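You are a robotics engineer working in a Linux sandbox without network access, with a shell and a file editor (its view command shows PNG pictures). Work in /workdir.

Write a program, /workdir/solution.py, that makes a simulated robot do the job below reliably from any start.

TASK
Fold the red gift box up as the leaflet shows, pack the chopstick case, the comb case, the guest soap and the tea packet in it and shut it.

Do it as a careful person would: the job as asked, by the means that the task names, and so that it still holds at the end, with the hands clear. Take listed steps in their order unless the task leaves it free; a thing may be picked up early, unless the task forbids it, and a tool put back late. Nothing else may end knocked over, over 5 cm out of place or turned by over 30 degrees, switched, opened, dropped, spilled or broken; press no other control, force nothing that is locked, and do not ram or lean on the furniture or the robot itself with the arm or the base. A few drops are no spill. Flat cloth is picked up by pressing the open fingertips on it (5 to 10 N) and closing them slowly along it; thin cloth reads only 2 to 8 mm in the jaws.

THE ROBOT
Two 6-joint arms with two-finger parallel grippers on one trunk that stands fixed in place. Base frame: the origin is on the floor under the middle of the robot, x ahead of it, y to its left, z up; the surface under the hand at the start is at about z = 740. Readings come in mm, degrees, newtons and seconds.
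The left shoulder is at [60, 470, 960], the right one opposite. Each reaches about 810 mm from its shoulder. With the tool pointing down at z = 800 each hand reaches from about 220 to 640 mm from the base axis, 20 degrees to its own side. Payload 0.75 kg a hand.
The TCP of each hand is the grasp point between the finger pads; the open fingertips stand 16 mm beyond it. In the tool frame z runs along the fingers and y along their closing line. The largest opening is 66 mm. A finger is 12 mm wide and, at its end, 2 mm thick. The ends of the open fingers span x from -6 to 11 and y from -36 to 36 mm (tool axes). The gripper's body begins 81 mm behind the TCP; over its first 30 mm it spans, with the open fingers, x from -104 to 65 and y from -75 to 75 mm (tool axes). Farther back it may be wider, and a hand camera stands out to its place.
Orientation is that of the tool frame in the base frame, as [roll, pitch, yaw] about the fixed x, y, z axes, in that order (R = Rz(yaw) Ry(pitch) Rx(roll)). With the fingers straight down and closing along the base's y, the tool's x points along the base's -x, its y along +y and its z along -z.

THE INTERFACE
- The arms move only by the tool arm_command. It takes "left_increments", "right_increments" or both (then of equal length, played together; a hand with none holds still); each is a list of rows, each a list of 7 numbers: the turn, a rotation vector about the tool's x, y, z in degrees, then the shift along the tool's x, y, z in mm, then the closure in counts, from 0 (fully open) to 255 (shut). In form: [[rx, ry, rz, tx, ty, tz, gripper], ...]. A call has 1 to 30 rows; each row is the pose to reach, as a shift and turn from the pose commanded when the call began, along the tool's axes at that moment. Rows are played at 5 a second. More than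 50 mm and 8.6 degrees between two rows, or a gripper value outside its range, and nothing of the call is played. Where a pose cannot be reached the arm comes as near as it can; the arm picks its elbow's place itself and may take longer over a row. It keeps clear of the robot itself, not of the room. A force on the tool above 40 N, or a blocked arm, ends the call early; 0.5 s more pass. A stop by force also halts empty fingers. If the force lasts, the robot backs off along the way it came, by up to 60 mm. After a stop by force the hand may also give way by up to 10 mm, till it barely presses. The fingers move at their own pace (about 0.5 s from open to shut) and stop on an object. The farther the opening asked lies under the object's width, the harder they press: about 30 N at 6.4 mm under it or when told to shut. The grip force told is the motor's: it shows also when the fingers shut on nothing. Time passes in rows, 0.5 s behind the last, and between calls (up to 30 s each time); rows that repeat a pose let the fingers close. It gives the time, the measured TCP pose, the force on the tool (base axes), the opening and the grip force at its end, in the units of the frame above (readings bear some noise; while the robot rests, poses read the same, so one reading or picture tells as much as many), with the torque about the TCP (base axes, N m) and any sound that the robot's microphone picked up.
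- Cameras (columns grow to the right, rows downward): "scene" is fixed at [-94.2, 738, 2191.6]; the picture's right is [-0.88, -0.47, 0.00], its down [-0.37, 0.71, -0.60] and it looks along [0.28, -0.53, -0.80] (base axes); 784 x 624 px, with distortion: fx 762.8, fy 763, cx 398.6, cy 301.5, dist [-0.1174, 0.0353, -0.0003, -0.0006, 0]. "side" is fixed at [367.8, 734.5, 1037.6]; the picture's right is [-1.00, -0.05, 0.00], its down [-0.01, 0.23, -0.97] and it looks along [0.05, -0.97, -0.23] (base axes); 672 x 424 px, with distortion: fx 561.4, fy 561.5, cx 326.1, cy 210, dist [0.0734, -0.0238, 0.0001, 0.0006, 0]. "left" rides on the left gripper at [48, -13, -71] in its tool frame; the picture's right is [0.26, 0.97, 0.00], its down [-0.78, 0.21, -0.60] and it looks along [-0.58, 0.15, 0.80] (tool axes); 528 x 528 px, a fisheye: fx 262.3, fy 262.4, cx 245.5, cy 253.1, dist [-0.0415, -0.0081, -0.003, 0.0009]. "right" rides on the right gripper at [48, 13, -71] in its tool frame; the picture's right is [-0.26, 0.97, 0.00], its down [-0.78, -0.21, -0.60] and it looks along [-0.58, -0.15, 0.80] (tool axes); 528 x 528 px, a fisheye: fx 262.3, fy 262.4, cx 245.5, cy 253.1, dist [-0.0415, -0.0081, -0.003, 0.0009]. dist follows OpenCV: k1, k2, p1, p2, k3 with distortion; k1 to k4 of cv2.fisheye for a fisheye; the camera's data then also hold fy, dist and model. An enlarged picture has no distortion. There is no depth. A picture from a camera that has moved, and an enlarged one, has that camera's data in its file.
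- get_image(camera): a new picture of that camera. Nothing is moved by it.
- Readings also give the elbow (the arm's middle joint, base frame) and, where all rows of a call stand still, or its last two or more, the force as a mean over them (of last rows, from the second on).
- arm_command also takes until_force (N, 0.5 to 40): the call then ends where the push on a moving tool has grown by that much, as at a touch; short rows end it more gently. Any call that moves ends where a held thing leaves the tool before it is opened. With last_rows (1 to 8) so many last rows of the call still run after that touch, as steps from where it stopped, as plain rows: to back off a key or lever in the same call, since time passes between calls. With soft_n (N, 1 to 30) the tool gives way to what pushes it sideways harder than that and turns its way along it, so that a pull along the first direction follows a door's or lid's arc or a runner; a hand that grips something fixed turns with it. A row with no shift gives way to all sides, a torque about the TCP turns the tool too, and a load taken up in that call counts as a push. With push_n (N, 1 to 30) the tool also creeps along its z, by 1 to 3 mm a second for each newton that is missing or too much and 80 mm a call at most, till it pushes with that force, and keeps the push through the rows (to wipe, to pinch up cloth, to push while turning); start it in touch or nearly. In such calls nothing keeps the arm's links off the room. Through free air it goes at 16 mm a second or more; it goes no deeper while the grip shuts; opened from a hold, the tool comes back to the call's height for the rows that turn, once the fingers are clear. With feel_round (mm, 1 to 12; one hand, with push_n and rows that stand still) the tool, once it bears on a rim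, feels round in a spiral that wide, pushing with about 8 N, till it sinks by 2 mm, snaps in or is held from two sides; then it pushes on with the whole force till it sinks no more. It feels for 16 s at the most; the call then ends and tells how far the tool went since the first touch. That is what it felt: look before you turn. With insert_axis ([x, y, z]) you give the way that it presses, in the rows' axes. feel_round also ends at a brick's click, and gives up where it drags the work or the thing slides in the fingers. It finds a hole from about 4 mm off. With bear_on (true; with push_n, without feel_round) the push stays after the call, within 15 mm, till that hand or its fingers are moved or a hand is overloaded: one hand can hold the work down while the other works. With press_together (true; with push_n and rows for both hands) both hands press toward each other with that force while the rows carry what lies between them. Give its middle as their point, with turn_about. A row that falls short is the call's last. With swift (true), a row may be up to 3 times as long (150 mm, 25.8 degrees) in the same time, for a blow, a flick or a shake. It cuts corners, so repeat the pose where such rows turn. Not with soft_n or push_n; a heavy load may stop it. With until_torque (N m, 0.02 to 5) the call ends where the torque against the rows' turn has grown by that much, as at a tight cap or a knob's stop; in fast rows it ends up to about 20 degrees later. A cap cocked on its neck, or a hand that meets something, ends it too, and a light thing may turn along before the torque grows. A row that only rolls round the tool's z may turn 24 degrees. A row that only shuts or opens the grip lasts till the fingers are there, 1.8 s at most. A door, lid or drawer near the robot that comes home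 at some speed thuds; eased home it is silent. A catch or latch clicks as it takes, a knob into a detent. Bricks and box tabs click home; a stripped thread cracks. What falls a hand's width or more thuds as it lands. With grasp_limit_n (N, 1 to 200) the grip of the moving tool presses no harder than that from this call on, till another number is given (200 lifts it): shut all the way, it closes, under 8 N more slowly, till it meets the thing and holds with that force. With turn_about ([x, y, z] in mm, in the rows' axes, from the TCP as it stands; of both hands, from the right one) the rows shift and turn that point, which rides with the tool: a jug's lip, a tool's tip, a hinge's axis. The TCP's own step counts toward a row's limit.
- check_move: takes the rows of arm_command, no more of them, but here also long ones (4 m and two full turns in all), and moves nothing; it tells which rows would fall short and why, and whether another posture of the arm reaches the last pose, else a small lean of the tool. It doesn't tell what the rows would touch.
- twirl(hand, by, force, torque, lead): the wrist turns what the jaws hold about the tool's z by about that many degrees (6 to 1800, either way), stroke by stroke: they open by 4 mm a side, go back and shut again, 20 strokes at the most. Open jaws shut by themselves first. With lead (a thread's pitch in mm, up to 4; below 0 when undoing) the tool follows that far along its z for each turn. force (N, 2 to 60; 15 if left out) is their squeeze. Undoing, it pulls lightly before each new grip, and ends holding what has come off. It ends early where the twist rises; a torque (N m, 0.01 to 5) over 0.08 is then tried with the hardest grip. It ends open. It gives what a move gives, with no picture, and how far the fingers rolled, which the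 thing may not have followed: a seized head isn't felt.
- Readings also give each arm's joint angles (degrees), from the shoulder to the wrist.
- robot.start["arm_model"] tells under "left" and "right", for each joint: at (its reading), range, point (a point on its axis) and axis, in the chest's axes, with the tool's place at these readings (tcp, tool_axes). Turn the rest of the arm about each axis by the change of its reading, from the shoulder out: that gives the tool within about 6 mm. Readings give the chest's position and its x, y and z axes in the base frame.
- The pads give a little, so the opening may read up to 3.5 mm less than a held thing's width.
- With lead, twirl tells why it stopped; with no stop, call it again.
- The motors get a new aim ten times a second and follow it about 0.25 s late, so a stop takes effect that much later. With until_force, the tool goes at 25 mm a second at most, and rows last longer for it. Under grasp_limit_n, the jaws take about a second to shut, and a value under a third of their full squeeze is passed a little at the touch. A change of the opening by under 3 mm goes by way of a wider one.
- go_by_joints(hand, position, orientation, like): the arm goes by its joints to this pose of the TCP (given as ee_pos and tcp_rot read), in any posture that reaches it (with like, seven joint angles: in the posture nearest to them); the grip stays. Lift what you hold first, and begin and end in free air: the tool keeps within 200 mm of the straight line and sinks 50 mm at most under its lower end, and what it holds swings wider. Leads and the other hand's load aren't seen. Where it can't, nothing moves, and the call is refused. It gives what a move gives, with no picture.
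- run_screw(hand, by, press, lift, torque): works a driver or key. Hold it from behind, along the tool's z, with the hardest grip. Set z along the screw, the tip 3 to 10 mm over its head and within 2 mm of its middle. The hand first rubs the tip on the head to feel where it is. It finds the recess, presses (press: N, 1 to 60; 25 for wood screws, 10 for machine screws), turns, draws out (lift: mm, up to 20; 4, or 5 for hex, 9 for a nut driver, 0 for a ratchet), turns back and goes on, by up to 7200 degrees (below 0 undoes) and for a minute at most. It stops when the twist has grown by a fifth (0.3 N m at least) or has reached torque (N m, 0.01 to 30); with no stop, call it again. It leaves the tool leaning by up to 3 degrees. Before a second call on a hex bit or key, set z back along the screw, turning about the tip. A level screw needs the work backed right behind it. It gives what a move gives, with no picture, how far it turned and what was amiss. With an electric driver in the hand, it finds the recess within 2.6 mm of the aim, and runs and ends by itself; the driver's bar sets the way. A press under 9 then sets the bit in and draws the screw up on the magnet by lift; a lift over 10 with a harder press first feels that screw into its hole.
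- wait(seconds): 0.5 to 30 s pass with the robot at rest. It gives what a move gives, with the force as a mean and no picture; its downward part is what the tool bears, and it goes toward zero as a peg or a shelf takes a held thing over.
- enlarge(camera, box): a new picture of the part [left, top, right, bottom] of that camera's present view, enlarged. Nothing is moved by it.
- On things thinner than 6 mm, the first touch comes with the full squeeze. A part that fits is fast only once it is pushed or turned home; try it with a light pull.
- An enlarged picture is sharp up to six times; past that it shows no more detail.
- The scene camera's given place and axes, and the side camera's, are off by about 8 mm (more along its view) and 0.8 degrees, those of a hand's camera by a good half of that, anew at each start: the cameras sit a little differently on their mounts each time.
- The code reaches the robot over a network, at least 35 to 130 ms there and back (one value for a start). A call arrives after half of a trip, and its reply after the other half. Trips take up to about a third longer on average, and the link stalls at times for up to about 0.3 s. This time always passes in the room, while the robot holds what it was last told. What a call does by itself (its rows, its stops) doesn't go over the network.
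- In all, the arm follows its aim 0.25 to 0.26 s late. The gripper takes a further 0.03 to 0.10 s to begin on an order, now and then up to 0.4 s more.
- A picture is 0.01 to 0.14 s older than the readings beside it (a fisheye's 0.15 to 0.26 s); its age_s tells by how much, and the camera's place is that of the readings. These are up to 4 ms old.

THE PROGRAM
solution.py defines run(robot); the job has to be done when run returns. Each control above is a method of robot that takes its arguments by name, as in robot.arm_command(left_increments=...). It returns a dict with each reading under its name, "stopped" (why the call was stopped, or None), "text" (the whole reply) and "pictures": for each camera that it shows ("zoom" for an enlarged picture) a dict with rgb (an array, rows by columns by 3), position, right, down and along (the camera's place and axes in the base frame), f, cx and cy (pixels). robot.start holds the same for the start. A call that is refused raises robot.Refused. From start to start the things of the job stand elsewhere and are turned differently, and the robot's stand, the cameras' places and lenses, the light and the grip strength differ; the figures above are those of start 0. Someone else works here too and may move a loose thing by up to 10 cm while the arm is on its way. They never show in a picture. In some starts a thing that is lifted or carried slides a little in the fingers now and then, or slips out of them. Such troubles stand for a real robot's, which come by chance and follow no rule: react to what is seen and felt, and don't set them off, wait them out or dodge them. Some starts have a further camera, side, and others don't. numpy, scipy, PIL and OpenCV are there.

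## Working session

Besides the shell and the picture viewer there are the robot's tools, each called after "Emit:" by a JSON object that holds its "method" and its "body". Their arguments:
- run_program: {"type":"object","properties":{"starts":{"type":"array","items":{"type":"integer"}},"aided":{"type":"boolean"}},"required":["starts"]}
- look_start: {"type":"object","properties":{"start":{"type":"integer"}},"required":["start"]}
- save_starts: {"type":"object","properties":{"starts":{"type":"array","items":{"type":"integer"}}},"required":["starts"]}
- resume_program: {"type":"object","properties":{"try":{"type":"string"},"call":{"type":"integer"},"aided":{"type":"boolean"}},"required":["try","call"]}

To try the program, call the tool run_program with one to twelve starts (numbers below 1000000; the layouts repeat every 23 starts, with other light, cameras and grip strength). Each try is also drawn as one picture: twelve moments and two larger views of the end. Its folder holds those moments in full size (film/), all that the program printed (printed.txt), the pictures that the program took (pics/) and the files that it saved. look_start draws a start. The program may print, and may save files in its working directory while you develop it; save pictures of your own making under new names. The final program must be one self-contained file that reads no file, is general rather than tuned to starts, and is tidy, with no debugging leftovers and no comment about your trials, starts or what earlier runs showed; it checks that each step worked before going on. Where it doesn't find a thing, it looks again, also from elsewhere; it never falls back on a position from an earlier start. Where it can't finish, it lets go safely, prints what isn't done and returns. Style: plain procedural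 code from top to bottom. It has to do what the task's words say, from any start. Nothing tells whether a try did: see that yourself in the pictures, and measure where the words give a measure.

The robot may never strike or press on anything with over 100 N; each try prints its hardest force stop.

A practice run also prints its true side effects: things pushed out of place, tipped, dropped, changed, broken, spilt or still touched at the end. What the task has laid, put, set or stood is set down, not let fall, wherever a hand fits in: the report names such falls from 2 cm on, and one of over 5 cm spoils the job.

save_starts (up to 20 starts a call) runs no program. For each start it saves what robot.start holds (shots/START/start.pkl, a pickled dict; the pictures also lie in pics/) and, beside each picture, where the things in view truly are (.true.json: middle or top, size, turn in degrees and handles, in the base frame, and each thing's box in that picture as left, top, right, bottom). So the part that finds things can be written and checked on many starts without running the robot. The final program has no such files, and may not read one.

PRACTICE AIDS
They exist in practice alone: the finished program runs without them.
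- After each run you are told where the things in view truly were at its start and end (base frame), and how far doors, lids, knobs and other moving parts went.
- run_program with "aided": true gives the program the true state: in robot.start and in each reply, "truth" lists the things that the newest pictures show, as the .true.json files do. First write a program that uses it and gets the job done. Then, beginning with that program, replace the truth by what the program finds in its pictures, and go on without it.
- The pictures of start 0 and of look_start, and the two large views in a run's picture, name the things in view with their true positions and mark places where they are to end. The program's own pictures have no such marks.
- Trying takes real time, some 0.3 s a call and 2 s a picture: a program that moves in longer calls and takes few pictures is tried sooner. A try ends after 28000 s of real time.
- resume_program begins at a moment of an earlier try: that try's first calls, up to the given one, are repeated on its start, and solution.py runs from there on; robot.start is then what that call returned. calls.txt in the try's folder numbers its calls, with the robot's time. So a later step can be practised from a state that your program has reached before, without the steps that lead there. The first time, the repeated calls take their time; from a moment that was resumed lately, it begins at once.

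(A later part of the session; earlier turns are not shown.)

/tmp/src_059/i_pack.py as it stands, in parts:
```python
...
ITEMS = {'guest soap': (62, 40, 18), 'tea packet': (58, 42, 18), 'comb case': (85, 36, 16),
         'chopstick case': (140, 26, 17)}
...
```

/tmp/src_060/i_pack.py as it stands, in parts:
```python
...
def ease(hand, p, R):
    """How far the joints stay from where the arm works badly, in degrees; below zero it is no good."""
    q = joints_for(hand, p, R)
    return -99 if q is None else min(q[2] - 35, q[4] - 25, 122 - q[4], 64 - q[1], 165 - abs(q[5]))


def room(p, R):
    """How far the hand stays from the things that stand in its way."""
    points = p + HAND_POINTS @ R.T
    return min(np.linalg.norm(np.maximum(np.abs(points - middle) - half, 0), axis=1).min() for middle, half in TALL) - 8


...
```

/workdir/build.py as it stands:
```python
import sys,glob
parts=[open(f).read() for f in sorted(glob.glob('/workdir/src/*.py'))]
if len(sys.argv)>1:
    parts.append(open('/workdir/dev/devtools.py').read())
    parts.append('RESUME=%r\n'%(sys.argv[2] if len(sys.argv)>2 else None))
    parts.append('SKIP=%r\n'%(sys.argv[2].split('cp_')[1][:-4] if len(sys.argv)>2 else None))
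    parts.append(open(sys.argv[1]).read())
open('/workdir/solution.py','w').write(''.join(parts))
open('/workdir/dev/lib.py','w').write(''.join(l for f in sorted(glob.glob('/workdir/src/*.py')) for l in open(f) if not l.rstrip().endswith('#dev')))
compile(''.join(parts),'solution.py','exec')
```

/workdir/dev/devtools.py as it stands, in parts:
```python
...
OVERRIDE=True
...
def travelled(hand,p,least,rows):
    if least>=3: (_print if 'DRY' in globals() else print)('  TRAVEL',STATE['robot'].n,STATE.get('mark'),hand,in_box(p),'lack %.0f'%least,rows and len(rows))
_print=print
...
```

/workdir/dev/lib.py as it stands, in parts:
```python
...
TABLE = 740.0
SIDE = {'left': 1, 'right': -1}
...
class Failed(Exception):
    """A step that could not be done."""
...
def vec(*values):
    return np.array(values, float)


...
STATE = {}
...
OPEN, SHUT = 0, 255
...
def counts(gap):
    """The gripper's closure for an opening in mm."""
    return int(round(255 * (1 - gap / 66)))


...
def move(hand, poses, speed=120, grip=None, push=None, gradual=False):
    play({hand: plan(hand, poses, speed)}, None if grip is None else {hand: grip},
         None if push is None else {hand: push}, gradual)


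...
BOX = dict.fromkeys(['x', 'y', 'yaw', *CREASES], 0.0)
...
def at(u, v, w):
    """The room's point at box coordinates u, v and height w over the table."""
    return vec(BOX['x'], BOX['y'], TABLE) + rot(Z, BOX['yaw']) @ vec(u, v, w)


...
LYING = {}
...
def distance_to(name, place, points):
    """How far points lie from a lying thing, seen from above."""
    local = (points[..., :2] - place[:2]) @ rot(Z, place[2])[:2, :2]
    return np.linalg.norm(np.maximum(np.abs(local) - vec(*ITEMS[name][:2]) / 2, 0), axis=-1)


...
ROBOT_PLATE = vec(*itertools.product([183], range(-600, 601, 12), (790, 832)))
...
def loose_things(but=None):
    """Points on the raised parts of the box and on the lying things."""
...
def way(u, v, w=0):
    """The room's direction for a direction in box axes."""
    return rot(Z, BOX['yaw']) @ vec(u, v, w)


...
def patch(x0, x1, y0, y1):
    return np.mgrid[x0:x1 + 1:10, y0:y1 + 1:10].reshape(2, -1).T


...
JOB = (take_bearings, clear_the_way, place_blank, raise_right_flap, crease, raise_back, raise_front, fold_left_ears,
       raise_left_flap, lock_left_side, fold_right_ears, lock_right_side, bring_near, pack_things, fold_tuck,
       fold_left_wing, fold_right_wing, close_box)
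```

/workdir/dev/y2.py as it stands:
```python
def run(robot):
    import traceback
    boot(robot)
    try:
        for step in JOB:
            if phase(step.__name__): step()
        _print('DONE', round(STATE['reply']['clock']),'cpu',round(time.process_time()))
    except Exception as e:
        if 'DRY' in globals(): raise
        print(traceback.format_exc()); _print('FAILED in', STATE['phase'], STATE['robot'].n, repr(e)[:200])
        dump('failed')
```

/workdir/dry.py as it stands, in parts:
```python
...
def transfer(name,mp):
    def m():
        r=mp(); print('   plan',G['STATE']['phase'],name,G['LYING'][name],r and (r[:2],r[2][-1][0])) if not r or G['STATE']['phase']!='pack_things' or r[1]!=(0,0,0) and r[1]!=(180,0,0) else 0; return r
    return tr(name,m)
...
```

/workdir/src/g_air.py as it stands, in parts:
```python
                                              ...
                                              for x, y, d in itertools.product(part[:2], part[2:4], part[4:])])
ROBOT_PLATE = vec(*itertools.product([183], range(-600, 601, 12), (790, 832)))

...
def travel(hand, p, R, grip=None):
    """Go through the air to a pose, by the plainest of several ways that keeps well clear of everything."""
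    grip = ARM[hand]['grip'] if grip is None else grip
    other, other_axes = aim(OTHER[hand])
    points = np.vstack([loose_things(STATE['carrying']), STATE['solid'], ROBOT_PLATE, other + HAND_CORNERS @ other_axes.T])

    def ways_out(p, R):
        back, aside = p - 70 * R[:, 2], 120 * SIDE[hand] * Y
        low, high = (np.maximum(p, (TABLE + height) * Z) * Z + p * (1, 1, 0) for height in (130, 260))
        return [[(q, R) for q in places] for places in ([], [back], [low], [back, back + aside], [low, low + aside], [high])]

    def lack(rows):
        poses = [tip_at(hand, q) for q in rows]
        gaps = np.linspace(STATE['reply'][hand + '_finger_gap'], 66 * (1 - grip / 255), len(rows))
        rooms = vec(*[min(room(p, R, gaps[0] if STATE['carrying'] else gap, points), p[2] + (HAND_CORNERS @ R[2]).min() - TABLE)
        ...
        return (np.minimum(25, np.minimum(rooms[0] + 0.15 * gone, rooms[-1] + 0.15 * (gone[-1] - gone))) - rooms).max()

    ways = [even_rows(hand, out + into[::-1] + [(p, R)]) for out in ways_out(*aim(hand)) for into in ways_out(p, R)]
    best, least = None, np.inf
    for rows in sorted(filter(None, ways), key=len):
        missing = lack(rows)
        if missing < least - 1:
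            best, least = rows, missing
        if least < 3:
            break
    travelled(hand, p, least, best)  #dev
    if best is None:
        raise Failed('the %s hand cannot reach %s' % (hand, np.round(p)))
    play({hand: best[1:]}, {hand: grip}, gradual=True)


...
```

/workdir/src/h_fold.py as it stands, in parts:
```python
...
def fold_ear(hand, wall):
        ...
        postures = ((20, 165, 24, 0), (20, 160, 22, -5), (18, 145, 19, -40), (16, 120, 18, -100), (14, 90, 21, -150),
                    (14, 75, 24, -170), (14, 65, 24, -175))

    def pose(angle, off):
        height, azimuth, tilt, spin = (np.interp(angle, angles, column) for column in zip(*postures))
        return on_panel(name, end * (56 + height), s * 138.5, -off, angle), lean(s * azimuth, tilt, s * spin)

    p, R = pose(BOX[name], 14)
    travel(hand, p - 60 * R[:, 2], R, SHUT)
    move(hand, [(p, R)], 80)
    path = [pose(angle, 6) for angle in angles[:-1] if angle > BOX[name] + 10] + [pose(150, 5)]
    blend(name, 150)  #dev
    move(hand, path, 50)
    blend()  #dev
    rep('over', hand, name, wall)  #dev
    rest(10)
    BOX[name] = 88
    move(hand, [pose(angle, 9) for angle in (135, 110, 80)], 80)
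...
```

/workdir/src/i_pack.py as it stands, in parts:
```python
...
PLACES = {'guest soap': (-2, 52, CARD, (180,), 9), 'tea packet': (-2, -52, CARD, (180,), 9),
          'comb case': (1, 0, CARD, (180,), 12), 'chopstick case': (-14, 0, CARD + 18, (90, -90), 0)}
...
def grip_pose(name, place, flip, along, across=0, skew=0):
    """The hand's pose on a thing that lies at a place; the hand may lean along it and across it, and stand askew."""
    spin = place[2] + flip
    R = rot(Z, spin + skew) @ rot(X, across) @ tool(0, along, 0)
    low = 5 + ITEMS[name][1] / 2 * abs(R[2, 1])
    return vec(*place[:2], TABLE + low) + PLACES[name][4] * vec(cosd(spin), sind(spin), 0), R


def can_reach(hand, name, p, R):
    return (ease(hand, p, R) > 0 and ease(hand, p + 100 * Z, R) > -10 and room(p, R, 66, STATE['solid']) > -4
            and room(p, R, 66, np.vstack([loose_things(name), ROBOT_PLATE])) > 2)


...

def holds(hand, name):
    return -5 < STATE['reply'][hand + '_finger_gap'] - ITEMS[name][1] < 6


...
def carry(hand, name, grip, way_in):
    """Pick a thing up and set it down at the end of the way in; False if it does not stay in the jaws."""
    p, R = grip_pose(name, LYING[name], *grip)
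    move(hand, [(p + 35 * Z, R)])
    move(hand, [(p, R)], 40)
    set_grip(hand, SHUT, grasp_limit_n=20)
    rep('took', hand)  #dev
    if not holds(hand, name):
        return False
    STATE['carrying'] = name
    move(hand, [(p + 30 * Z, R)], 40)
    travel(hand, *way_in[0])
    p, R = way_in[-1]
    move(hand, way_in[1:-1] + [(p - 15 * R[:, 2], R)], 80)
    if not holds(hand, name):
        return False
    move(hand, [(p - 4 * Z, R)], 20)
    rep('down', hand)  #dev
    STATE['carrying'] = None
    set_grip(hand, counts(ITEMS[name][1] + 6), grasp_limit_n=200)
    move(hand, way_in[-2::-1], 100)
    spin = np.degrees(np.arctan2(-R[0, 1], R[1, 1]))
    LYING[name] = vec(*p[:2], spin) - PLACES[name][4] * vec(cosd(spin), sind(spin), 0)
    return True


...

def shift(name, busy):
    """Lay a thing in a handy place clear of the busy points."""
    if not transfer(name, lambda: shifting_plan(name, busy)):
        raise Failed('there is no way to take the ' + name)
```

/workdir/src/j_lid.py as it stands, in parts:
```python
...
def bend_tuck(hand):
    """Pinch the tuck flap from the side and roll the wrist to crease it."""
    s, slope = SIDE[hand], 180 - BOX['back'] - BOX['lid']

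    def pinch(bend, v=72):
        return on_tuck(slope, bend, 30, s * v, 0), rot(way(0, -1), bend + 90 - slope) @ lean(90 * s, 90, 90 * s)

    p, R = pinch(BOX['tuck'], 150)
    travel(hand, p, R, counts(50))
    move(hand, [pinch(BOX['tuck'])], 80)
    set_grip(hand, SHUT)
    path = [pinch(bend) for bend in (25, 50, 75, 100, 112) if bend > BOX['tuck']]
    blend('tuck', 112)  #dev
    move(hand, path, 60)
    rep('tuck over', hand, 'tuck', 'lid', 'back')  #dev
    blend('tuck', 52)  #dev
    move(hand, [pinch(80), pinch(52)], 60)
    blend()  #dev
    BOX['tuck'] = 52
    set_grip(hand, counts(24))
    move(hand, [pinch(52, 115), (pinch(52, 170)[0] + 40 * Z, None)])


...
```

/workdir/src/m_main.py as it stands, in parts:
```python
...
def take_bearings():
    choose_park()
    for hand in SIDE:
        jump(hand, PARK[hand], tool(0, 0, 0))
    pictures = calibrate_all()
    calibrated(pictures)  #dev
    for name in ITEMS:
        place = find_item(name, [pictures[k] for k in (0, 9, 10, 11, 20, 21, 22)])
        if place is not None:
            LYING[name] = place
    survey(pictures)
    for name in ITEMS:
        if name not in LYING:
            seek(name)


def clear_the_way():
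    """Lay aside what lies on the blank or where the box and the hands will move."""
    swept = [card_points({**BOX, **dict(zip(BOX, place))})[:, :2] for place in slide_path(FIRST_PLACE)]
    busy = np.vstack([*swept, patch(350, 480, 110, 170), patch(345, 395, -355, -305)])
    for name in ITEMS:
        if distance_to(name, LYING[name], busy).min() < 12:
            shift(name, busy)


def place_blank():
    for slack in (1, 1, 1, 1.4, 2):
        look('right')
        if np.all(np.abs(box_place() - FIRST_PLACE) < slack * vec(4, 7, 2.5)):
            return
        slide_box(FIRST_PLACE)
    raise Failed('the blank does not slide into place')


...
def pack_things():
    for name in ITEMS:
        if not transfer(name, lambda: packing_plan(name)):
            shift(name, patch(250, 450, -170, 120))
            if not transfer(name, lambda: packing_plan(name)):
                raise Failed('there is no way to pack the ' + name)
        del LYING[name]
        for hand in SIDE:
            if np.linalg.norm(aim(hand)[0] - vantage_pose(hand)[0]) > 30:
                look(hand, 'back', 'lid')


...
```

```bash
cd /workdir; python3 - <<'EOF'
def sub(f,a,b):
    s=open(f).read(); assert s.count(a)==1,(f,a,s.count(a)); open(f,'w').write(s.replace(a,b))
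sub('src/g_air.py','''        return [[(q, R) for q in places] for places in ([], [back], [low], [back, back + aside], [low, low + aside], [high])]
''','''        return [[(q, R) for q in places]
                for places in ([], [back], [low], [back, back + aside], [low, low + aside], [low, beside], [high])]
''')
sub('src/g_air.py','''    def ways_out(p, R):
''','''    beside = vec(380, BOX['y'] + 260 * SIDE[hand], TABLE + 170)

    def ways_out(p, R):
''')
sub('src/g_air.py','''other_axes.T])

    beside''','''other_axes.T])
    beside''')
sub('src/h_fold.py',"    travel(hand, p - 60 * R[:, 2], R, SHUT)\n","    travel(hand, p + way(0, 25 * s, 55), R, SHUT)\n")
sub('src/j_lid.py',"    travel(hand, p - 60 * R[:, 2], R, SHUT)\n","    travel(hand, p + way(0, 35 * s, 50), R, SHUT)\n")
sub('src/j_lid.py',"""    travel(hand, p, R, counts(50))
    move(hand, [pinch(BOX['tuck'])], 80)
""","""    travel(hand, p + 40 * Z, R, counts(50))
    move(hand, [pinch(BOX['tuck'], 110), pinch(BOX['tuck'])], 80)
""")
EOF
python3 build.py dev/y2.py && python3 dry.py 9 k | grep -E "TRAVEL|ear|wing|tuck|soap|chop|dry"; python3 - <<'EOF'
import cv2,numpy as np
k=cv2.imread('/workdir/pics/keep.png'); 
for x in range(200,800,50): cv2.line(k,(0,800-x),(1280,800-x),(0,120,0),1); cv2.putText(k,str(x),(2,800-x),0,.45,(0,255,255))
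for y in range(-600,400,50): cv2.line(k,(640-y,0),(640-y,640),(0,120,0),1); cv2.putText(k,str(y),(640-y-15,630),0,.4,(0,255,255))
cv2.imwrite('/workdir/pics/v.png',k[100:,:1200])
EOF
```

```text
   plan clear_the_way chopstick case [322. 215. -45.] (('left', (0, 0, 0, 0)), array([320., 220., 745.]))
   plan pack_things guest soap [538. 106.  88.] (('left', (180, 0, 8)), array([334. ,  27. , 749.3]))
  TRAVEL 341 chopstick case left [-40.   0. 105.] lack 4 21
dry ok, time 935 cpu 30
chopstick case Lfp/post1:-1 Lrail/post1:10 Lrail/lid:5
fold_left_ears 
left back ear Lwrist/board:5 Ldummy/board:19 Lrail/table:16 Lrail/board:13  !! left PITCH 24
left front ear Lfish/plate:17
fold_right_ears Lrail/Rrail:18
right back ear Rstrut/rightwing:2
right front ear   !! right PITCH 26
bring_near Rrail/lid:-10 Rrail/rightwing:-10 Rwrist/lid:-17 Rwrist/tuck:-13 Rfish/lid:-22 Rwrist/rightwing:1 Rfish/rightwing:-11
guest soap   !! left SH 63 ELBOW 30
fold_tuck 
fold_left_wing Lrail/board:6
fold_right_wing Lfish/leftwing:3
close_box Lfish/leftwing:3 Lrail/board:20  !! left SH 62
```

View /workdir/pics/v.png

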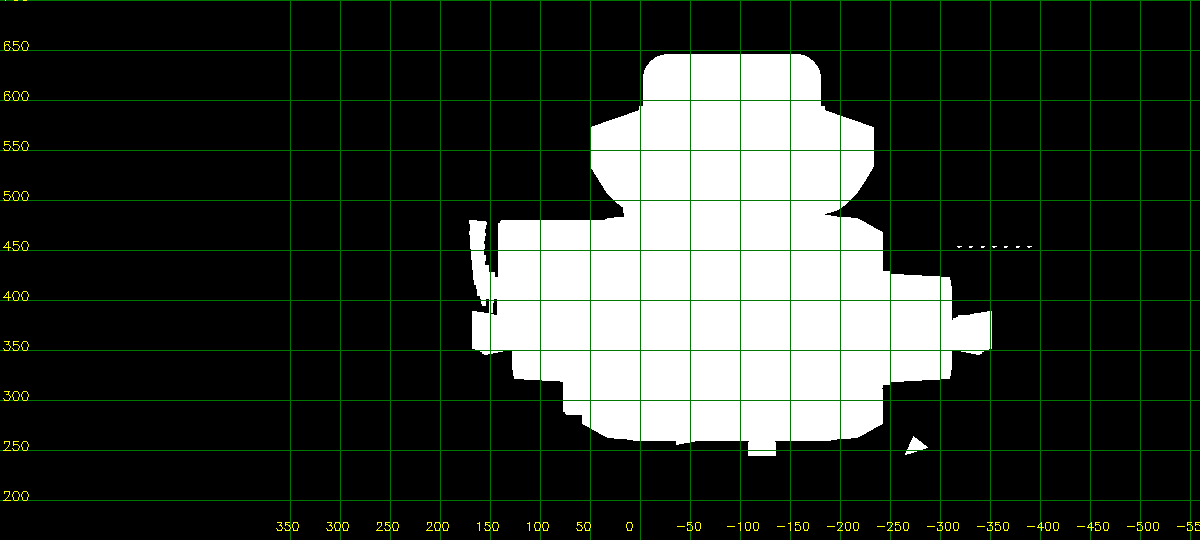

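```bash
cd /workdir; python3 - <<'EOF'
def sub(f,a,b):
    s=open(f).read(); assert s.count(a)==1,(f,a,s.count(a)); open(f,'w').write(s.replace(a,b))
sub('src/m_main.py',"patch(350, 480, 110, 170), patch(345, 395, -355, -305)])","patch(350, 480, 110, 170), patch(345, 395, -355, -305), patch(450, 460, -390, -320),\n                      patch(250, 260, -285, -265)])")
EOF
python3 build.py dev/y2.py; (for s in $(seq 0 2 22); do echo "== $s"; python3 dry.py $s p 2>&1 | grep -v DONE | tail -12; done > /tmp/a.txt &  for s in $(seq 1 2 22); do echo "== $s"; python3 dry.py $s p 2>&1 | grep -v DONE| tail -12; done > /tmp/b.txt; wait); cat /tmp/a.txt /tmp/b.txt | sed -E 's/ +/ /g; s/array//; s/\. / /g; s/\.,/,/g' | cut -c1-170
```

```text
== 0
 plan clear_the_way guest soap [525 72 24.] (('left', (180, 8, 6, 0)), ([451, 220, 745.]))
 plan clear_the_way chopstick case [323 181 -43.] (('left', (0, 0, 0, 0)), ([320, 200, 745.]))
dry ok, time 199 cpu 6
== 2
 plan clear_the_way guest soap [502 108 73.] (('left', (180, 0, 0, 0)), ([451, 220, 745.]))
 plan pack_things comb case [ 300 -528 -64.] (('right', (180, 0, 8)), ([334 , -25 , 746.5]))
dry ok, time 182 cpu 5
== 4
 plan clear_the_way guest soap [ 610 84 -140.] (('left', (0, 32, 12, -24)), ([452.2, 215.5, 745 ]))
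 plan clear_the_way tea packet [ 474 -404 13.] (('right', (0, 0, 0, 0)), ([ 507.8, -415.5, 745 ]))
 plan pack_things chopstick case [261 217 -87.] (('left', (0, 0, -8)), ([331 , -25 , 764.5]))
dry ok, time 195 cpu 8
== 6
 plan clear_the_way chopstick case [380 208 61.] (('left', (0, 0, 0, 0)), ([380, 200, 745.]))
 plan pack_things guest soap [544 100 -96.] None
 plan pack_things guest soap [544 100 -96.] (('left', (0, 0, 12, 0)), ([515.5, 147.8, 745 ]))
dry ok, time 203 cpu 9
== 8
 plan clear_the_way guest soap [455 140 112.] (('left', (0, 0, 0, 0)), ([451, 220, 745.]))
 plan clear_the_way comb case [ 362 -393 77.] (('right', (0, 0, 0, 0)), ([ 372, -400, 745.]))
 plan pack_things tea packet [ 682 -351 -167.] None
 plan pack_things tea packet [ 682 -351 -167.] (('right', (0, 16, 0, 12)), ([ 529, -360, 745.]))
 plan pack_things chopstick case [602 90 145.] None
 plan pack_things chopstick case [602 90 145.] (('left', (0, 24, 0, -12)), ([440, 160, 745.]))
 TRAVEL 105 chopstick case left [ 95 185 45.] lack 5 47
 TRAVEL 117 chopstick case left [-40 0 105.] lack 4 34
dry ok, time 257 cpu 13
== 10
 plan pack_things guest soap [592 150 95.] None
 plan pack_things guest soap [592 150 95.] (('left', (180, 0, 12, -24)), ([515.5, 147.8, 745 ]))
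 plan pack_things tea packet [ 592 -260 35.] (('right', (0, 0, -8)), ([334 , -77 , 749.4]))
 plan pack_things chopstick case [326 253 1.] None
 plan pack_things chopstick case [326 253 1.] (('left', (0, 32, 6, -24)), ([340, 220, 745.]))
dry ok, time 212 cpu 10
chopstick case Lfp/post1:-1 Lfp/post2:4 Lrail/post2:-4 Lrail/lid:3
== 12
 plan clear_the_way guest soap [525 131 24.] (('left', (0, 0, 0, 0)), ([451, 220, 745.]))
 plan pack_things chopstick case [ 331 254 -126.] (('left', (0, 8, 8)), ([331 , -25 , 764.5]))
dry ok, time 191 cpu 9
chopstick case Lfm/post1:-4 Lfish/post1:11 Lrail/post1:16 Lfp/post1:9 Lrail/lid:3 !! left PITCH 25
== 14
 plan pack_things guest soap [573 113 -30.] None
 plan pack_things guest soap [573 113 -30.] (('left', (180, 8, 0, 12)), ([515.5, 147.8, 745 ]))
 plan pack_things comb case [ 288 -518 76.] (('right', (0, 0, 8)), ([334 , -25 , 746.5]))
 plan pack_things chopstick case [342 232 162.] (('left', (180, 8, 0)), ([331 , -25 , 764.5]))
dry ok, time 197 cpu 9
guest soap Lrail/board:-1 Lwrist/board:9 Lfm/board:14 !! left SH 63 ELBOW 35 SPIN 161
== 16
 plan clear_the_way comb case [ 437 -411 9.] (('right', (0, 0, 0, 0)), ([ 414 , -409.6, 745 ]))
 plan pack_things chopstick case [ 579 137 -126.] None
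 plan pack_things chopstick case [ 579 137 -126.] (('left', (0, 0, 12, 0)), ([500, 140, 745.]))
 TRAVEL 81 chopstick case left [155 165 45.] lack 23 45
 TRAVEL 93 chopstick case left [-40 0 105.] lack 7 32
dry ok, time 202 cpu 10
== 18
 plan pack_things guest soap [ 577 145 -137.] (('left', (0, 0, 8)), ([334 , 27 , 749.3]))
 TRAVEL 25 guest soap left [-40 41.6 105 ] lack 12 31
 plan pack_things chopstick case [388 246 0.] (('left', (180, 16, 0)), ([331 , -25 , 764.5]))
dry ok, time 173 cpu 9
== 20
 plan clear_the_way tea packet [ 589 -301 -154.] (('right', (0, 0, 0, 12)), ([ 520, -411, 745.]))
 plan clear_the_way comb case [ 435 -442 -139.] (('right', (0, 0, 0, 0)), ([ 432, -440, 745.]))
 plan clear_the_way chopstick case [363 216 136.] (('left', (180, 0, 0, 0)), ([360, 220, 745.]))
 plan pack_things guest soap [604 91 -6.] None
 plan pack_things guest soap [604 91 -6.] (('left', (180, 24, 0, 0)), ([515.5, 152.2, 745 ]))
 TRAVEL 61 guest soap left [170.5 177.2 45 ] lack 22 12
 TRAVEL 66 guest soap left [170.5 177.2 105 ] lack 4 11
 TRAVEL 72 guest soap left [-40 41.6 105 ] lack 13 28
dry ok, time 235 cpu 10
guest soap Ldummy/leftwing:-9 Ldummy/lid:-13 Lwrist/tuck:1 Ldummy/tuck:3 Lfish/board:1 !! left SH 63
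== 22
 plan clear_the_way chopstick case [339 176 7.] (('left', (0, 0, 0, 0)), ([340, 200, 745.]))
 plan pack_things guest soap [451 260 -89.] (('left', (180, 0, -8)), ([334 , 27 , 749.3]))
dry ok, time 186 cpu 6
== 1
 plan clear_the_way chopstick case [406 178 -20.] (('left', (0, 0, 0, 0)), ([400, 200, 745.]))
 plan pack_things guest soap [341 293 175.] (('left', (180, 16, 8)), ([334 , 27 , 749.3]))
 TRAVEL 82 chopstick case left [-40 0 105.] lack 3 29
dry ok, time 178 cpu 6
== 3
 plan clear_the_way comb case [ 422 -419 14.] (('right', (0, 0, 0, 0)), ([ 414 , -409.6, 745 ]))
 TRAVEL 36 guest soap left [-40 41.6 105 ] lack 15 29
dry ok, time 178 cpu 6
== 5
 plan clear_the_way tea packet [ 441 -380 24.] (('right', (0, 0, 0, 0)), ([ 415.5, -412.2, 745 ]))
 plan clear_the_way chopstick case [ 397 193 -157.] (('left', (0, 0, 0, 0)), ([400, 200, 745.]))
 TRAVEL 90 chopstick case left [-40 0 105.] lack 3 29
dry ok, time 189 cpu 6
== 7
 plan clear_the_way guest soap [518 134 -48.] (('left', (0, 0, 0, 0)), ([289, 180, 745.]))
 plan clear_the_way tea packet [ 459 -384 -99.] (('right', (0, 0, 0, 0)), ([ 415.5, -412.2, 745 ]))
 plan pack_things comb case [ 282 -401 115.] (('right', (180, 0, -8)), ([334 , -25 , 746.5]))
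 plan pack_things chopstick case [396 224 -7.] (('left', (180, 0, -8)), ([331 , -25 , 764.5]))
dry ok, time 211 cpu 10
== 9
 plan clear_the_way chopstick case [322 215 -45.] (('left', (0, 0, 0, 0)), ([320, 220, 745.]))
 plan pack_things guest soap [538 106 88.] (('left', (180, 0, 8)), ([334 , 27 , 749.3]))
 TRAVEL 81 chopstick case left [-40 0 105.] lack 4 23
dry ok, time 182 cpu 9
chopstick case Lfp/post1:-1 Lrail/post1:10 Lrail/lid:3
== 11
 plan clear_the_way chopstick case [393 214 -62.] (('left', (0, 0, 0, 0)), ([380, 220, 745.]))
 plan pack_things guest soap [554 142 100.] (('left', (180, 0, 8)), ([334 , 27 , 749.3]))
 TRAVEL 36 guest soap left [-40 41.6 105 ] lack 9 33
dry ok, time 181 cpu 8
== 13
 plan clear_the_way guest soap [ 390 191 -110.] (('left', (0, 0, 0, 0)), ([387.8, 224.5, 745 ]))
 plan pack_things chopstick case [ 555 127 -126.] (('left', (180, 0, -8)), ([331 , -25 , 764.5]))
 TRAVEL 82 chopstick case left [-40 0 105.] lack 25 27
dry ok, time 184 cpu 9
== 15
 plan clear_the_way comb case [ 396 -340 -140.] (('right', (0, 0, 0, 0)), ([ 392, -400, 745.]))
 plan pack_things guest soap [584 107 -59.] None
 plan pack_things guest soap [584 107 -59.] (('left', (180, 16, 0, 12)), ([515.5, 152.2, 745 ]))
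 TRAVEL 48 guest soap left [-40 41.6 105 ] lack 13 28
dry ok, time 217 cpu 11
guest soap Ldummy/board:9 Ldummy/lid:3 Ldummy/tuck:3 Lfish/board:1 !! left SPIN 165
== 17
 plan clear_the_way guest soap [535 134 -54.] (('left', (180, 0, 0, 0)), ([324.5, 207.8, 745 ]))
 plan clear_the_way comb case [ 341 -398 -85.] (('right', (0, 0, 0, 0)), ([ 372, -400, 745.]))
 plan pack_things chopstick case [ 419 248 -123.] (('left', (180, 0, -8)), ([331 , -25 , 764.5]))
dry ok, time 196 cpu 9
chopstick case Lfp/post2:-6 Lrail/post1:4 Lfp/post1:18 Lrail/post2:11 Lfm/post2:8 Lrail/lid:3
== 19
 plan clear_the_way comb case [ 558 -307 17.] (('right', (0, 0, 0, 0)), ([ 506 , -409.6, 745 ]))
 plan clear_the_way chopstick case [463 164 -68.] (('left', (0, 0, 0, 0)), ([420, 200, 745.]))
 plan pack_things guest soap [601 106 36.] None
 plan pack_things guest soap [601 106 36.] (('left', (180, 16, 12, -12)), ([309, 160, 745.]))
 TRAVEL 106 chopstick case left [-40 0 105.] lack 10 55
dry ok, time 242 cpu 13
== 21
 plan clear_the_way chopstick case [386 152 177.] (('left', (0, 0, 0, 0)), ([380, 200, 745.]))
dry ok, time 181 cpu 8
```

```bash
cd /workdir; python3 - <<'EOF'
def sub(f,a,b):
    s=open(f).read(); assert s.count(a)==1,(f,a,s.count(a)); open(f,'w').write(s.replace(a,b))
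def between(f,a,b,new):
    s=open(f).read(); i=s.index(a); j=s.index(b,i) if b else len(s); open(f,'w').write(s[:i]+new+s[j:])
f='src/i_pack.py'
between(f,'def can_reach','def holds','''def opening(name):
    return min(66, ITEMS[name][1] + 22)


def can_reach(hand, name, p, R, margin):
    """Whether the arm takes that pose well and the hand keeps the margin from all else."""
    return (ease(hand, p, R) > 0 and ease(hand, p + 100 * Z, R) > -10
            and room(p, R, opening(name), STATE['solid']) > margin - 6
            and room(p, R, opening(name), np.vstack([loose_things(name), ROBOT_PLATE])) > margin)


def hands_by_nearness(name):
    return sorted(SIDE, key=lambda hand: -SIDE[hand] * LYING[name][1])


def packing_plan(name, margins):
    """The hand, its grip on the thing and its way into the box; None if the thing lies too awkwardly."""
    u, v, floor, directions, _ = PLACES[name]
    for margin, along, across, hand, flip, direction in itertools.product(
            margins, (0, 8, 16), (0, -8, 8), hands_by_nearness(name), (0, 180), directions):
        p, R = grip_pose(name, (*at(u, v, 0)[:2], BOX['yaw'] + direction), 0, along, -8 * np.sign(v))
        if ease(hand, p, R) > 0 and can_reach(hand, name, *grip_pose(name, LYING[name], flip, along, across), margin):
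            p = p + floor * Z
            return hand, (flip, along, across), [(at(-40, 0.8 * v, 105), R), (p - 65 * R[:, 2], R), (p, R)]
    return None


def shifting_plan(name, busy):
    """The hand, its grip on the thing and its way to a handy place clear of the busy points; None if there is none."""
    taken = np.vstack([busy, loose_things(name)[:, :2], STATE['solid'][:, :2]])
    taken = np.unique(np.round(taken / 6), axis=0) * 6
    places = sorted((vec(*place) for place in itertools.product(range(270, 521, 20), range(-540, 341, 15), range(0, 360, 30))),
                    key=lambda place: np.linalg.norm(place[:2] - LYING[name][:2]))
    grips = sorted(itertools.product((0, 180), range(0, 41, 8), (0, -6, 6, -12, 12), (0, -12, 12, -24, 24)),
                   key=lambda grip: grip[1] + 2.5 * abs(grip[2]) + 1.5 * abs(grip[3]))
    for margin in (14, 8, 2):
        ways = ((hand, grip) for grip in grips for hand in hands_by_nearness(name)
                if can_reach(hand, name, *grip_pose(name, LYING[name], *grip), margin))
        for hand, grip in itertools.islice(ways, 1):
            for place in places:
                (p, R), plain = grip_pose(name, place, 0, grip[1]), grip_pose(name, place, 0, 0)
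                if (distance_to(name, place, taken).min() > 16 and ease(hand, *plain) > 8
                        and can_reach(hand, name, p, R, margin) and can_reach(hand, name, *plain, margin)):
                    return hand, grip, [(p + 40 * Z, R), (p, R)]
    return None


''')
sub(f,"    move(hand, [(p + 35 * Z, R)])\n","    move(hand, [(p + 35 * Z, R)], grip=counts(opening(name)))\n")
f='src/m_main.py'
sub(f,"patch(350, 480, 110, 170), patch(345","patch(350, 620, 60, 170), patch(345")
sub(f,'''    for name in ITEMS:
        if distance_to(name, LYING[name], busy)''','''    for name in reversed(ITEMS):
        if distance_to(name, LYING[name], busy)''')
sub(f,"        if not transfer(name, lambda: packing_plan(name)):\n            shift(name, patch(250, 450, -170, 120))\n            if not transfer(name, lambda: packing_plan(name)):",
"        if not transfer(name, lambda: packing_plan(name, (14, 8))):\n            shift(name, np.vstack([patch(250, 620, -170, 120), patch(440, 620, 120, 170)]))\n            if not transfer(name, lambda: packing_plan(name, (14, 8, 2))):")
EOF
python3 build.py dev/y2.py; (for s in $(seq 0 2 22); do echo "== $s"; python3 dry.py $s p 2>&1 | grep -v DONE | tail -12; done > /tmp/a.txt &  for s in $(seq 1 2 22); do echo "== $s"; python3 dry.py $s p 2>&1 | grep -v DONE| tail -12; done > /tmp/b.txt; wait); cat /tmp/a.txt /tmp/b.txt | grep -v -E "(left|right)', \((0|180), 0, 0, 0\)|pack_things.*\(\((.left.|.right.), \([0-9]+, [0-9]+, -?8?0?\)\)" | sed -E 's/ +/ /g; s/array//; s/\. / /g; s/\.,/,/g; s/dry ok, time//; s/plan //' | cut -c1-150 | tr '\n' '|' | sed 's/|==/\n==/g'
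```

```text
== 0| clear_the_way guest soap [525 72 24.] (('left', (180, 8, 6, 0)), ([430, 234, 745.]))| 218 cpu 9
== 2| 195 cpu 9
== 4| clear_the_way guest soap [ 610 84 -140.] (('left', (0, 32, 12, -24)), ([430, 216, 745.]))| 203 cpu 7
== 6| File "/workdir/dry.py", line 97, in <module>| try: G['run'](f); import time; print('',round(f.t),'cpu',round(time.process_time()))| ~~~~~~~~^^^| File "/workdir/solution.py", line 1884, in run| if phase(step.__name__): step()| ~~~~^^| File "/workdir/solution.py", line 1661, in clear_the_way| shift(name, busy)| ~~~~~^^^^^^^^^^^^| File "/workdir/solution.py", line 1502, in shift| raise Failed('there is no way to take the ' + name)|<run_path>.Failed: there is no way to take the guest soap
== 8| clear_the_way chopstick case [602 90 145.] (('left', (0, 24, 0, 12)), ([350, 210, 745.]))| pack_things tea packet [ 682 -351 -167.] None| pack_things tea packet [ 682 -351 -167.] (('right', (0, 16, 0, 12)), ([ 519, -345, 745.]))| 259 cpu 14
== 10| clear_the_way guest soap [592 150 95.] (('left', (180, 0, 12, -24)), ([441, 210, 745.]))| pack_things chopstick case [326 253 1.] None| pack_things chopstick case [326 253 1.] (('left', (0, 24, 6, -24)), ([330, 225, 745.]))| 235 cpu 12|chopstick case Lfp/post1:0 Lfp/post2:15 Lrail/post2:5 Lrail/post1:17 Lfm/post1:18 Lrail/lid:3
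== 12| pack_things chopstick case [ 331 254 -126.] None| pack_things chopstick case [ 331 254 -126.] (('left', (0, 24, 0, 12)), ([330, 210, 745.]))| TRAVEL 83 chopstick case left [-15 235 45.] lack 4 18| 219 cpu 10
== 14| clear_the_way guest soap [573 113 -30.] (('left', (180, 8, 0, 12)), ([297.8, 154.5, 745 ]))| 183 cpu 7
== 16| clear_the_way chopstick case [ 579 137 -126.] (('left', (0, 0, 12, 0)), ([410, 210, 745.]))| TRAVEL 93 chopstick case left [-40 0 105.] lack 4 62| 215 cpu 9
== 18| clear_the_way guest soap [ 577 145 -137.] (('left', (0, 8, 6, 0)), ([314.5, 187.8, 745 ]))| pack_things chopstick case [388 246 0.] None| pack_things chopstick case [388 246 0.] (('left', (180, 16, -12, 24)), ([390, 210, 745.]))| TRAVEL 94 chopstick case left [-40 0 105.] lack 4 58| 214 cpu 9
== 20| clear_the_way tea packet [ 589 -301 -154.] (('right', (0, 0, 0, 12)), ([ 517.8, -475.5, 745 ]))| clear_the_way guest soap [604 91 -6.] (('left', (180, 24, 0, 0)), ([279, 105, 745.]))| 242 cpu 11
== 22| 175 cpu 7
== 1| pack_things guest soap [341 293 175.] None| pack_things guest soap [341 293 175.] (('left', (180, 8, 12, -24)), ([350, 279, 745.]))| TRAVEL 95 chopstick case left [-40 0 105.] lack 3 29| 206 cpu 8
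== 3| clear_the_way guest soap [521 156 93.] (('left', (180, 8, 0, 0)), ([314.5, 187.8, 745 ]))| 205 cpu 10
== 5| TRAVEL 89 chopstick case left [-40 0 105.] lack 3 29| 186 cpu 7
== 7| 207 cpu 11
== 9| clear_the_way guest soap [538 106 88.] (('left', (180, 0, 12, 0)), ([282.2, 145.5, 745 ]))| 192 cpu 9
== 11| clear_the_way guest soap [554 142 100.] (('left', (180, 0, 6, 0)), ([297.8, 154.5, 745 ]))| TRAVEL 91 chopstick case left [-40 0 105.] lack 4 29| 190 cpu 10
== 13| clear_the_way chopstick case [ 555 127 -126.] (('left', (0, 0, 6, 0)), ([310, 180, 745.]))| TRAVEL 9 chopstick case left [-70.4 256.7 45 ] lack 14 43| clear_the_way guest soap [ 390 191 -110.] (('left', (0, 8, 0, 0)), ([410, 234, 745.]))| 227 cpu 12
== 15| clear_the_way guest soap [584 107 -59.] (('left', (180, 32, -12, 24)), ([279, 120, 745.]))| 226 cpu 12
== 17| 202 cpu 8
== 19| clear_the_way chopstick case [463 164 -68.] (('left', (0, 8, 0, 0)), ([410, 210, 745.]))| clear_the_way comb case [ 558 -307 17.] (('right', (0, 0, -6, 0)), ([ 504 , -415.4, 745 ]))| clear_the_way guest soap [601 106 36.] (('left', (180, 16, 12, -12)), ([297.8, 154.5, 745 ]))| TRAVEL 109 chopstick case left [-40 0 105.] lack 4 62| 257 cpu 12
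== 21| pack_things guest soap [333 262 -5.] None| pack_things guest soap [333 262 -5.] (('left', (180, 8, -6, -24)), ([330, 279, 745.]))| TRAVEL 96 chopstick case left [-40 0 105.] lack 4 29| 224 cpu 10|
```

```bash
cd /workdir; python3 - <<'EOF'
def sub(f,a,b):
    s=open(f).read(); assert s.count(a)==1,(f,a,s.count(a)); open(f,'w').write(s.replace(a,b))
def between(f,a,b,new):
    s=open(f).read(); i=s.index(a); j=s.index(b,i) if b else len(s); open(f,'w').write(s[:i]+new+s[j:])
sub('src/i_pack.py',"key=lambda place: np.linalg.norm(place[:2] - LYING[name][:2]))","key=lambda place: place[0] + 0.8 * abs(place[1] - LYING[name][1]))")
between('src/i_pack.py','def shift(',None,'''def shift(name, busy):
    """Lay a thing in a handy place clear of the busy points; False if there is no way to."""
    return transfer(name, lambda: shifting_plan(name, busy))
''')
between('src/m_main.py',"    busy = np.vstack([*swept","def place_blank",'''    busy = np.vstack([*swept, patch(350, 480, 110, 170), patch(345, 395, -355, -305), patch(450, 460, -390, -320),
                      patch(250, 260, -285, -265)])
    behind_lid = patch(480, 620, 60, 170)
    for name in reversed(ITEMS):
        if not any(distance_to(name, LYING[name], points).min() > 12 or shift(name, points)
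                   for points in (np.vstack([busy, behind_lid]), busy)):
            raise Failed('the %s cannot be laid aside' % name)


''')
sub('src/g_air.py',"        if least < 3:","        if least < 5:")
sub('dev/devtools.py',"if least>=3:","if least>=5:")
EOF
python3 build.py dev/y2.py; (for s in $(seq 0 2 22); do echo "== $s"; python3 dry.py $s p 2>&1 | grep -v DONE | tail -12; done > /tmp/a.txt &  for s in $(seq 1 2 22); do echo "== $s"; python3 dry.py $s p 2>&1 | grep -v DONE| tail -12; done > /tmp/b.txt; wait); cat /tmp/a.txt /tmp/b.txt | grep -E "==|None|TRAVEL|Failed|dry ok|/" | sed -E 's/ +/ /g; s/array//; s/\. / /g; s/\.,/,/g; s/dry ok, time//; s/plan //' | cut -c1-150 | tr '\n' '|' | sed 's/|==/\n==/g'
```

```text
== 0| 193 cpu 7|guest soap Ldummy/plate:-9 Lwrist/plate:20 !! left SH 60
== 2| 178 cpu 7
== 4| 192 cpu 6
== 6| 197 cpu 7
== 8| pack_things tea packet [ 682 -351 -167.] None| 245 cpu 7
== 10| pack_things chopstick case [326 253 1.] None| 213 cpu 7|chopstick case Lfp/post1:0 Lfp/post2:15 Lrail/post2:5 Lrail/plate:11 Lrail/lid:3
== 12| pack_things chopstick case [ 331 254 -126.] None| 206 cpu 6
== 14| 179 cpu 5
== 16| 205 cpu 7
== 18| pack_things chopstick case [388 246 0.] None| 204 cpu 8
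== 20| 240 cpu 9
== 22| 174 cpu 7
== 1| pack_things guest soap [341 293 175.] None| 191 cpu 8
== 3| 189 cpu 7
== 5| 185 cpu 5
== 7| 207 cpu 7
== 9| 192 cpu 7
== 11| 189 cpu 6
== 13| TRAVEL 9 chopstick case left [-107.9 236.3 45 ] lack 10 31| 198 cpu 8
== 15| 225 cpu 8
== 17| 198 cpu 10
== 19| 219 cpu 11
== 21| 183 cpu 7|
```

```bash
cd /workdir; python3 - <<'EOF'
def sub(f,a,b):
    s=open(f).read(); assert s.count(a)==1,(f,a,s.count(a)); open(f,'w').write(s.replace(a,b))
sub('src/g_air.py',"ROBOT_PLATE = vec(*itertools.product([183], range(-600, 601, 12), (790, 832)))","ROBOT_PLATE = vec(*[(x, y, z) for x, z in ((183, 790), (183, 811), (183, 832), (160, 832), (135, 832)) for y in range(-600, 601, 12)])")
EOF
python3 build.py dev/y2.py; python3 dry.py 0 p | tail -4;  python3 dry.py 13 | grep -E "TRAVEL|dry|Error|Failed"
```

```text
   plan pack_things guest soap [270. 105.  -0.] None
   plan pack_things guest soap [270. 105.  -0.] (('left', (180, 0, 0, -24)), array([361., 165., 745.]))
DONE 211 cpu 9
dry ok, time 211 cpu 9
  TRAVEL 9 chopstick case left [-107.9  236.3   45. ] lack 10 31
dry ok, time 951 cpu 27
```

```bash
cd /workdir; python3 - <<'EOF'
def sub(f,a,b):
    s=open(f).read(); assert s.count(a)==1,(f,a,s.count(a)); open(f,'w').write(s.replace(a,b))
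sub('src/m_main.py',"    behind_lid = patch(480, 620, 60, 170)\n","    beside_box = np.vstack([patch(250, 350, 60, 120), patch(480, 620, 60, 170)])\n")
sub('src/m_main.py',"[busy, behind_lid]","[busy, beside_box]")
EOF
python3 build.py dev/y2.py; for s in 0 20 15 6; do python3 dry.py $s p | grep -E "None|TRAVEL|Failed|dry ok|/|clear"| cut -c1-140; done
```

```text
   plan clear_the_way chopstick case [323. 181. -43.] (('left', (0, 0, 0, 0)), array([270., 180., 745.]))
   plan clear_the_way guest soap [525.  72.  24.] (('left', (180, 8, 6, 0)), array([381., 210., 745.]))
dry ok, time 197 cpu 9
   plan clear_the_way chopstick case [363. 216. 136.] (('left', (180, 0, 0, 0)), array([270., 210., 745.]))
   plan clear_the_way comb case [ 435. -442. -139.] (('right', (0, 0, 0, 0)), array([ 382., -450.,  745.]))
   plan clear_the_way tea packet [ 589. -301. -154.] (('right', (0, 0, 0, 12)), array([ 379., -525.,  745.]))
   plan clear_the_way guest soap [604.  91.  -6.] (('left', (180, 24, 0, 0)), array([394.5, 217.2, 745. ]))
dry ok, time 236 cpu 12
   plan clear_the_way comb case [ 396. -340. -140.] (('right', (0, 0, 0, 0)), array([ 362., -390.,  745.]))
   plan clear_the_way guest soap [584. 107. -59.] None
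   plan pack_things guest soap [584. 107. -59.] None
dry ok, time 215 cpu 28
   plan clear_the_way chopstick case [380. 208.  61.] (('left', (0, 0, 0, 0)), array([270., 210., 745.]))
   plan clear_the_way guest soap [544. 100. -96.] (('left', (0, 0, 12, 0)), array([381., 210., 745.]))
dry ok, time 197 cpu 8
```

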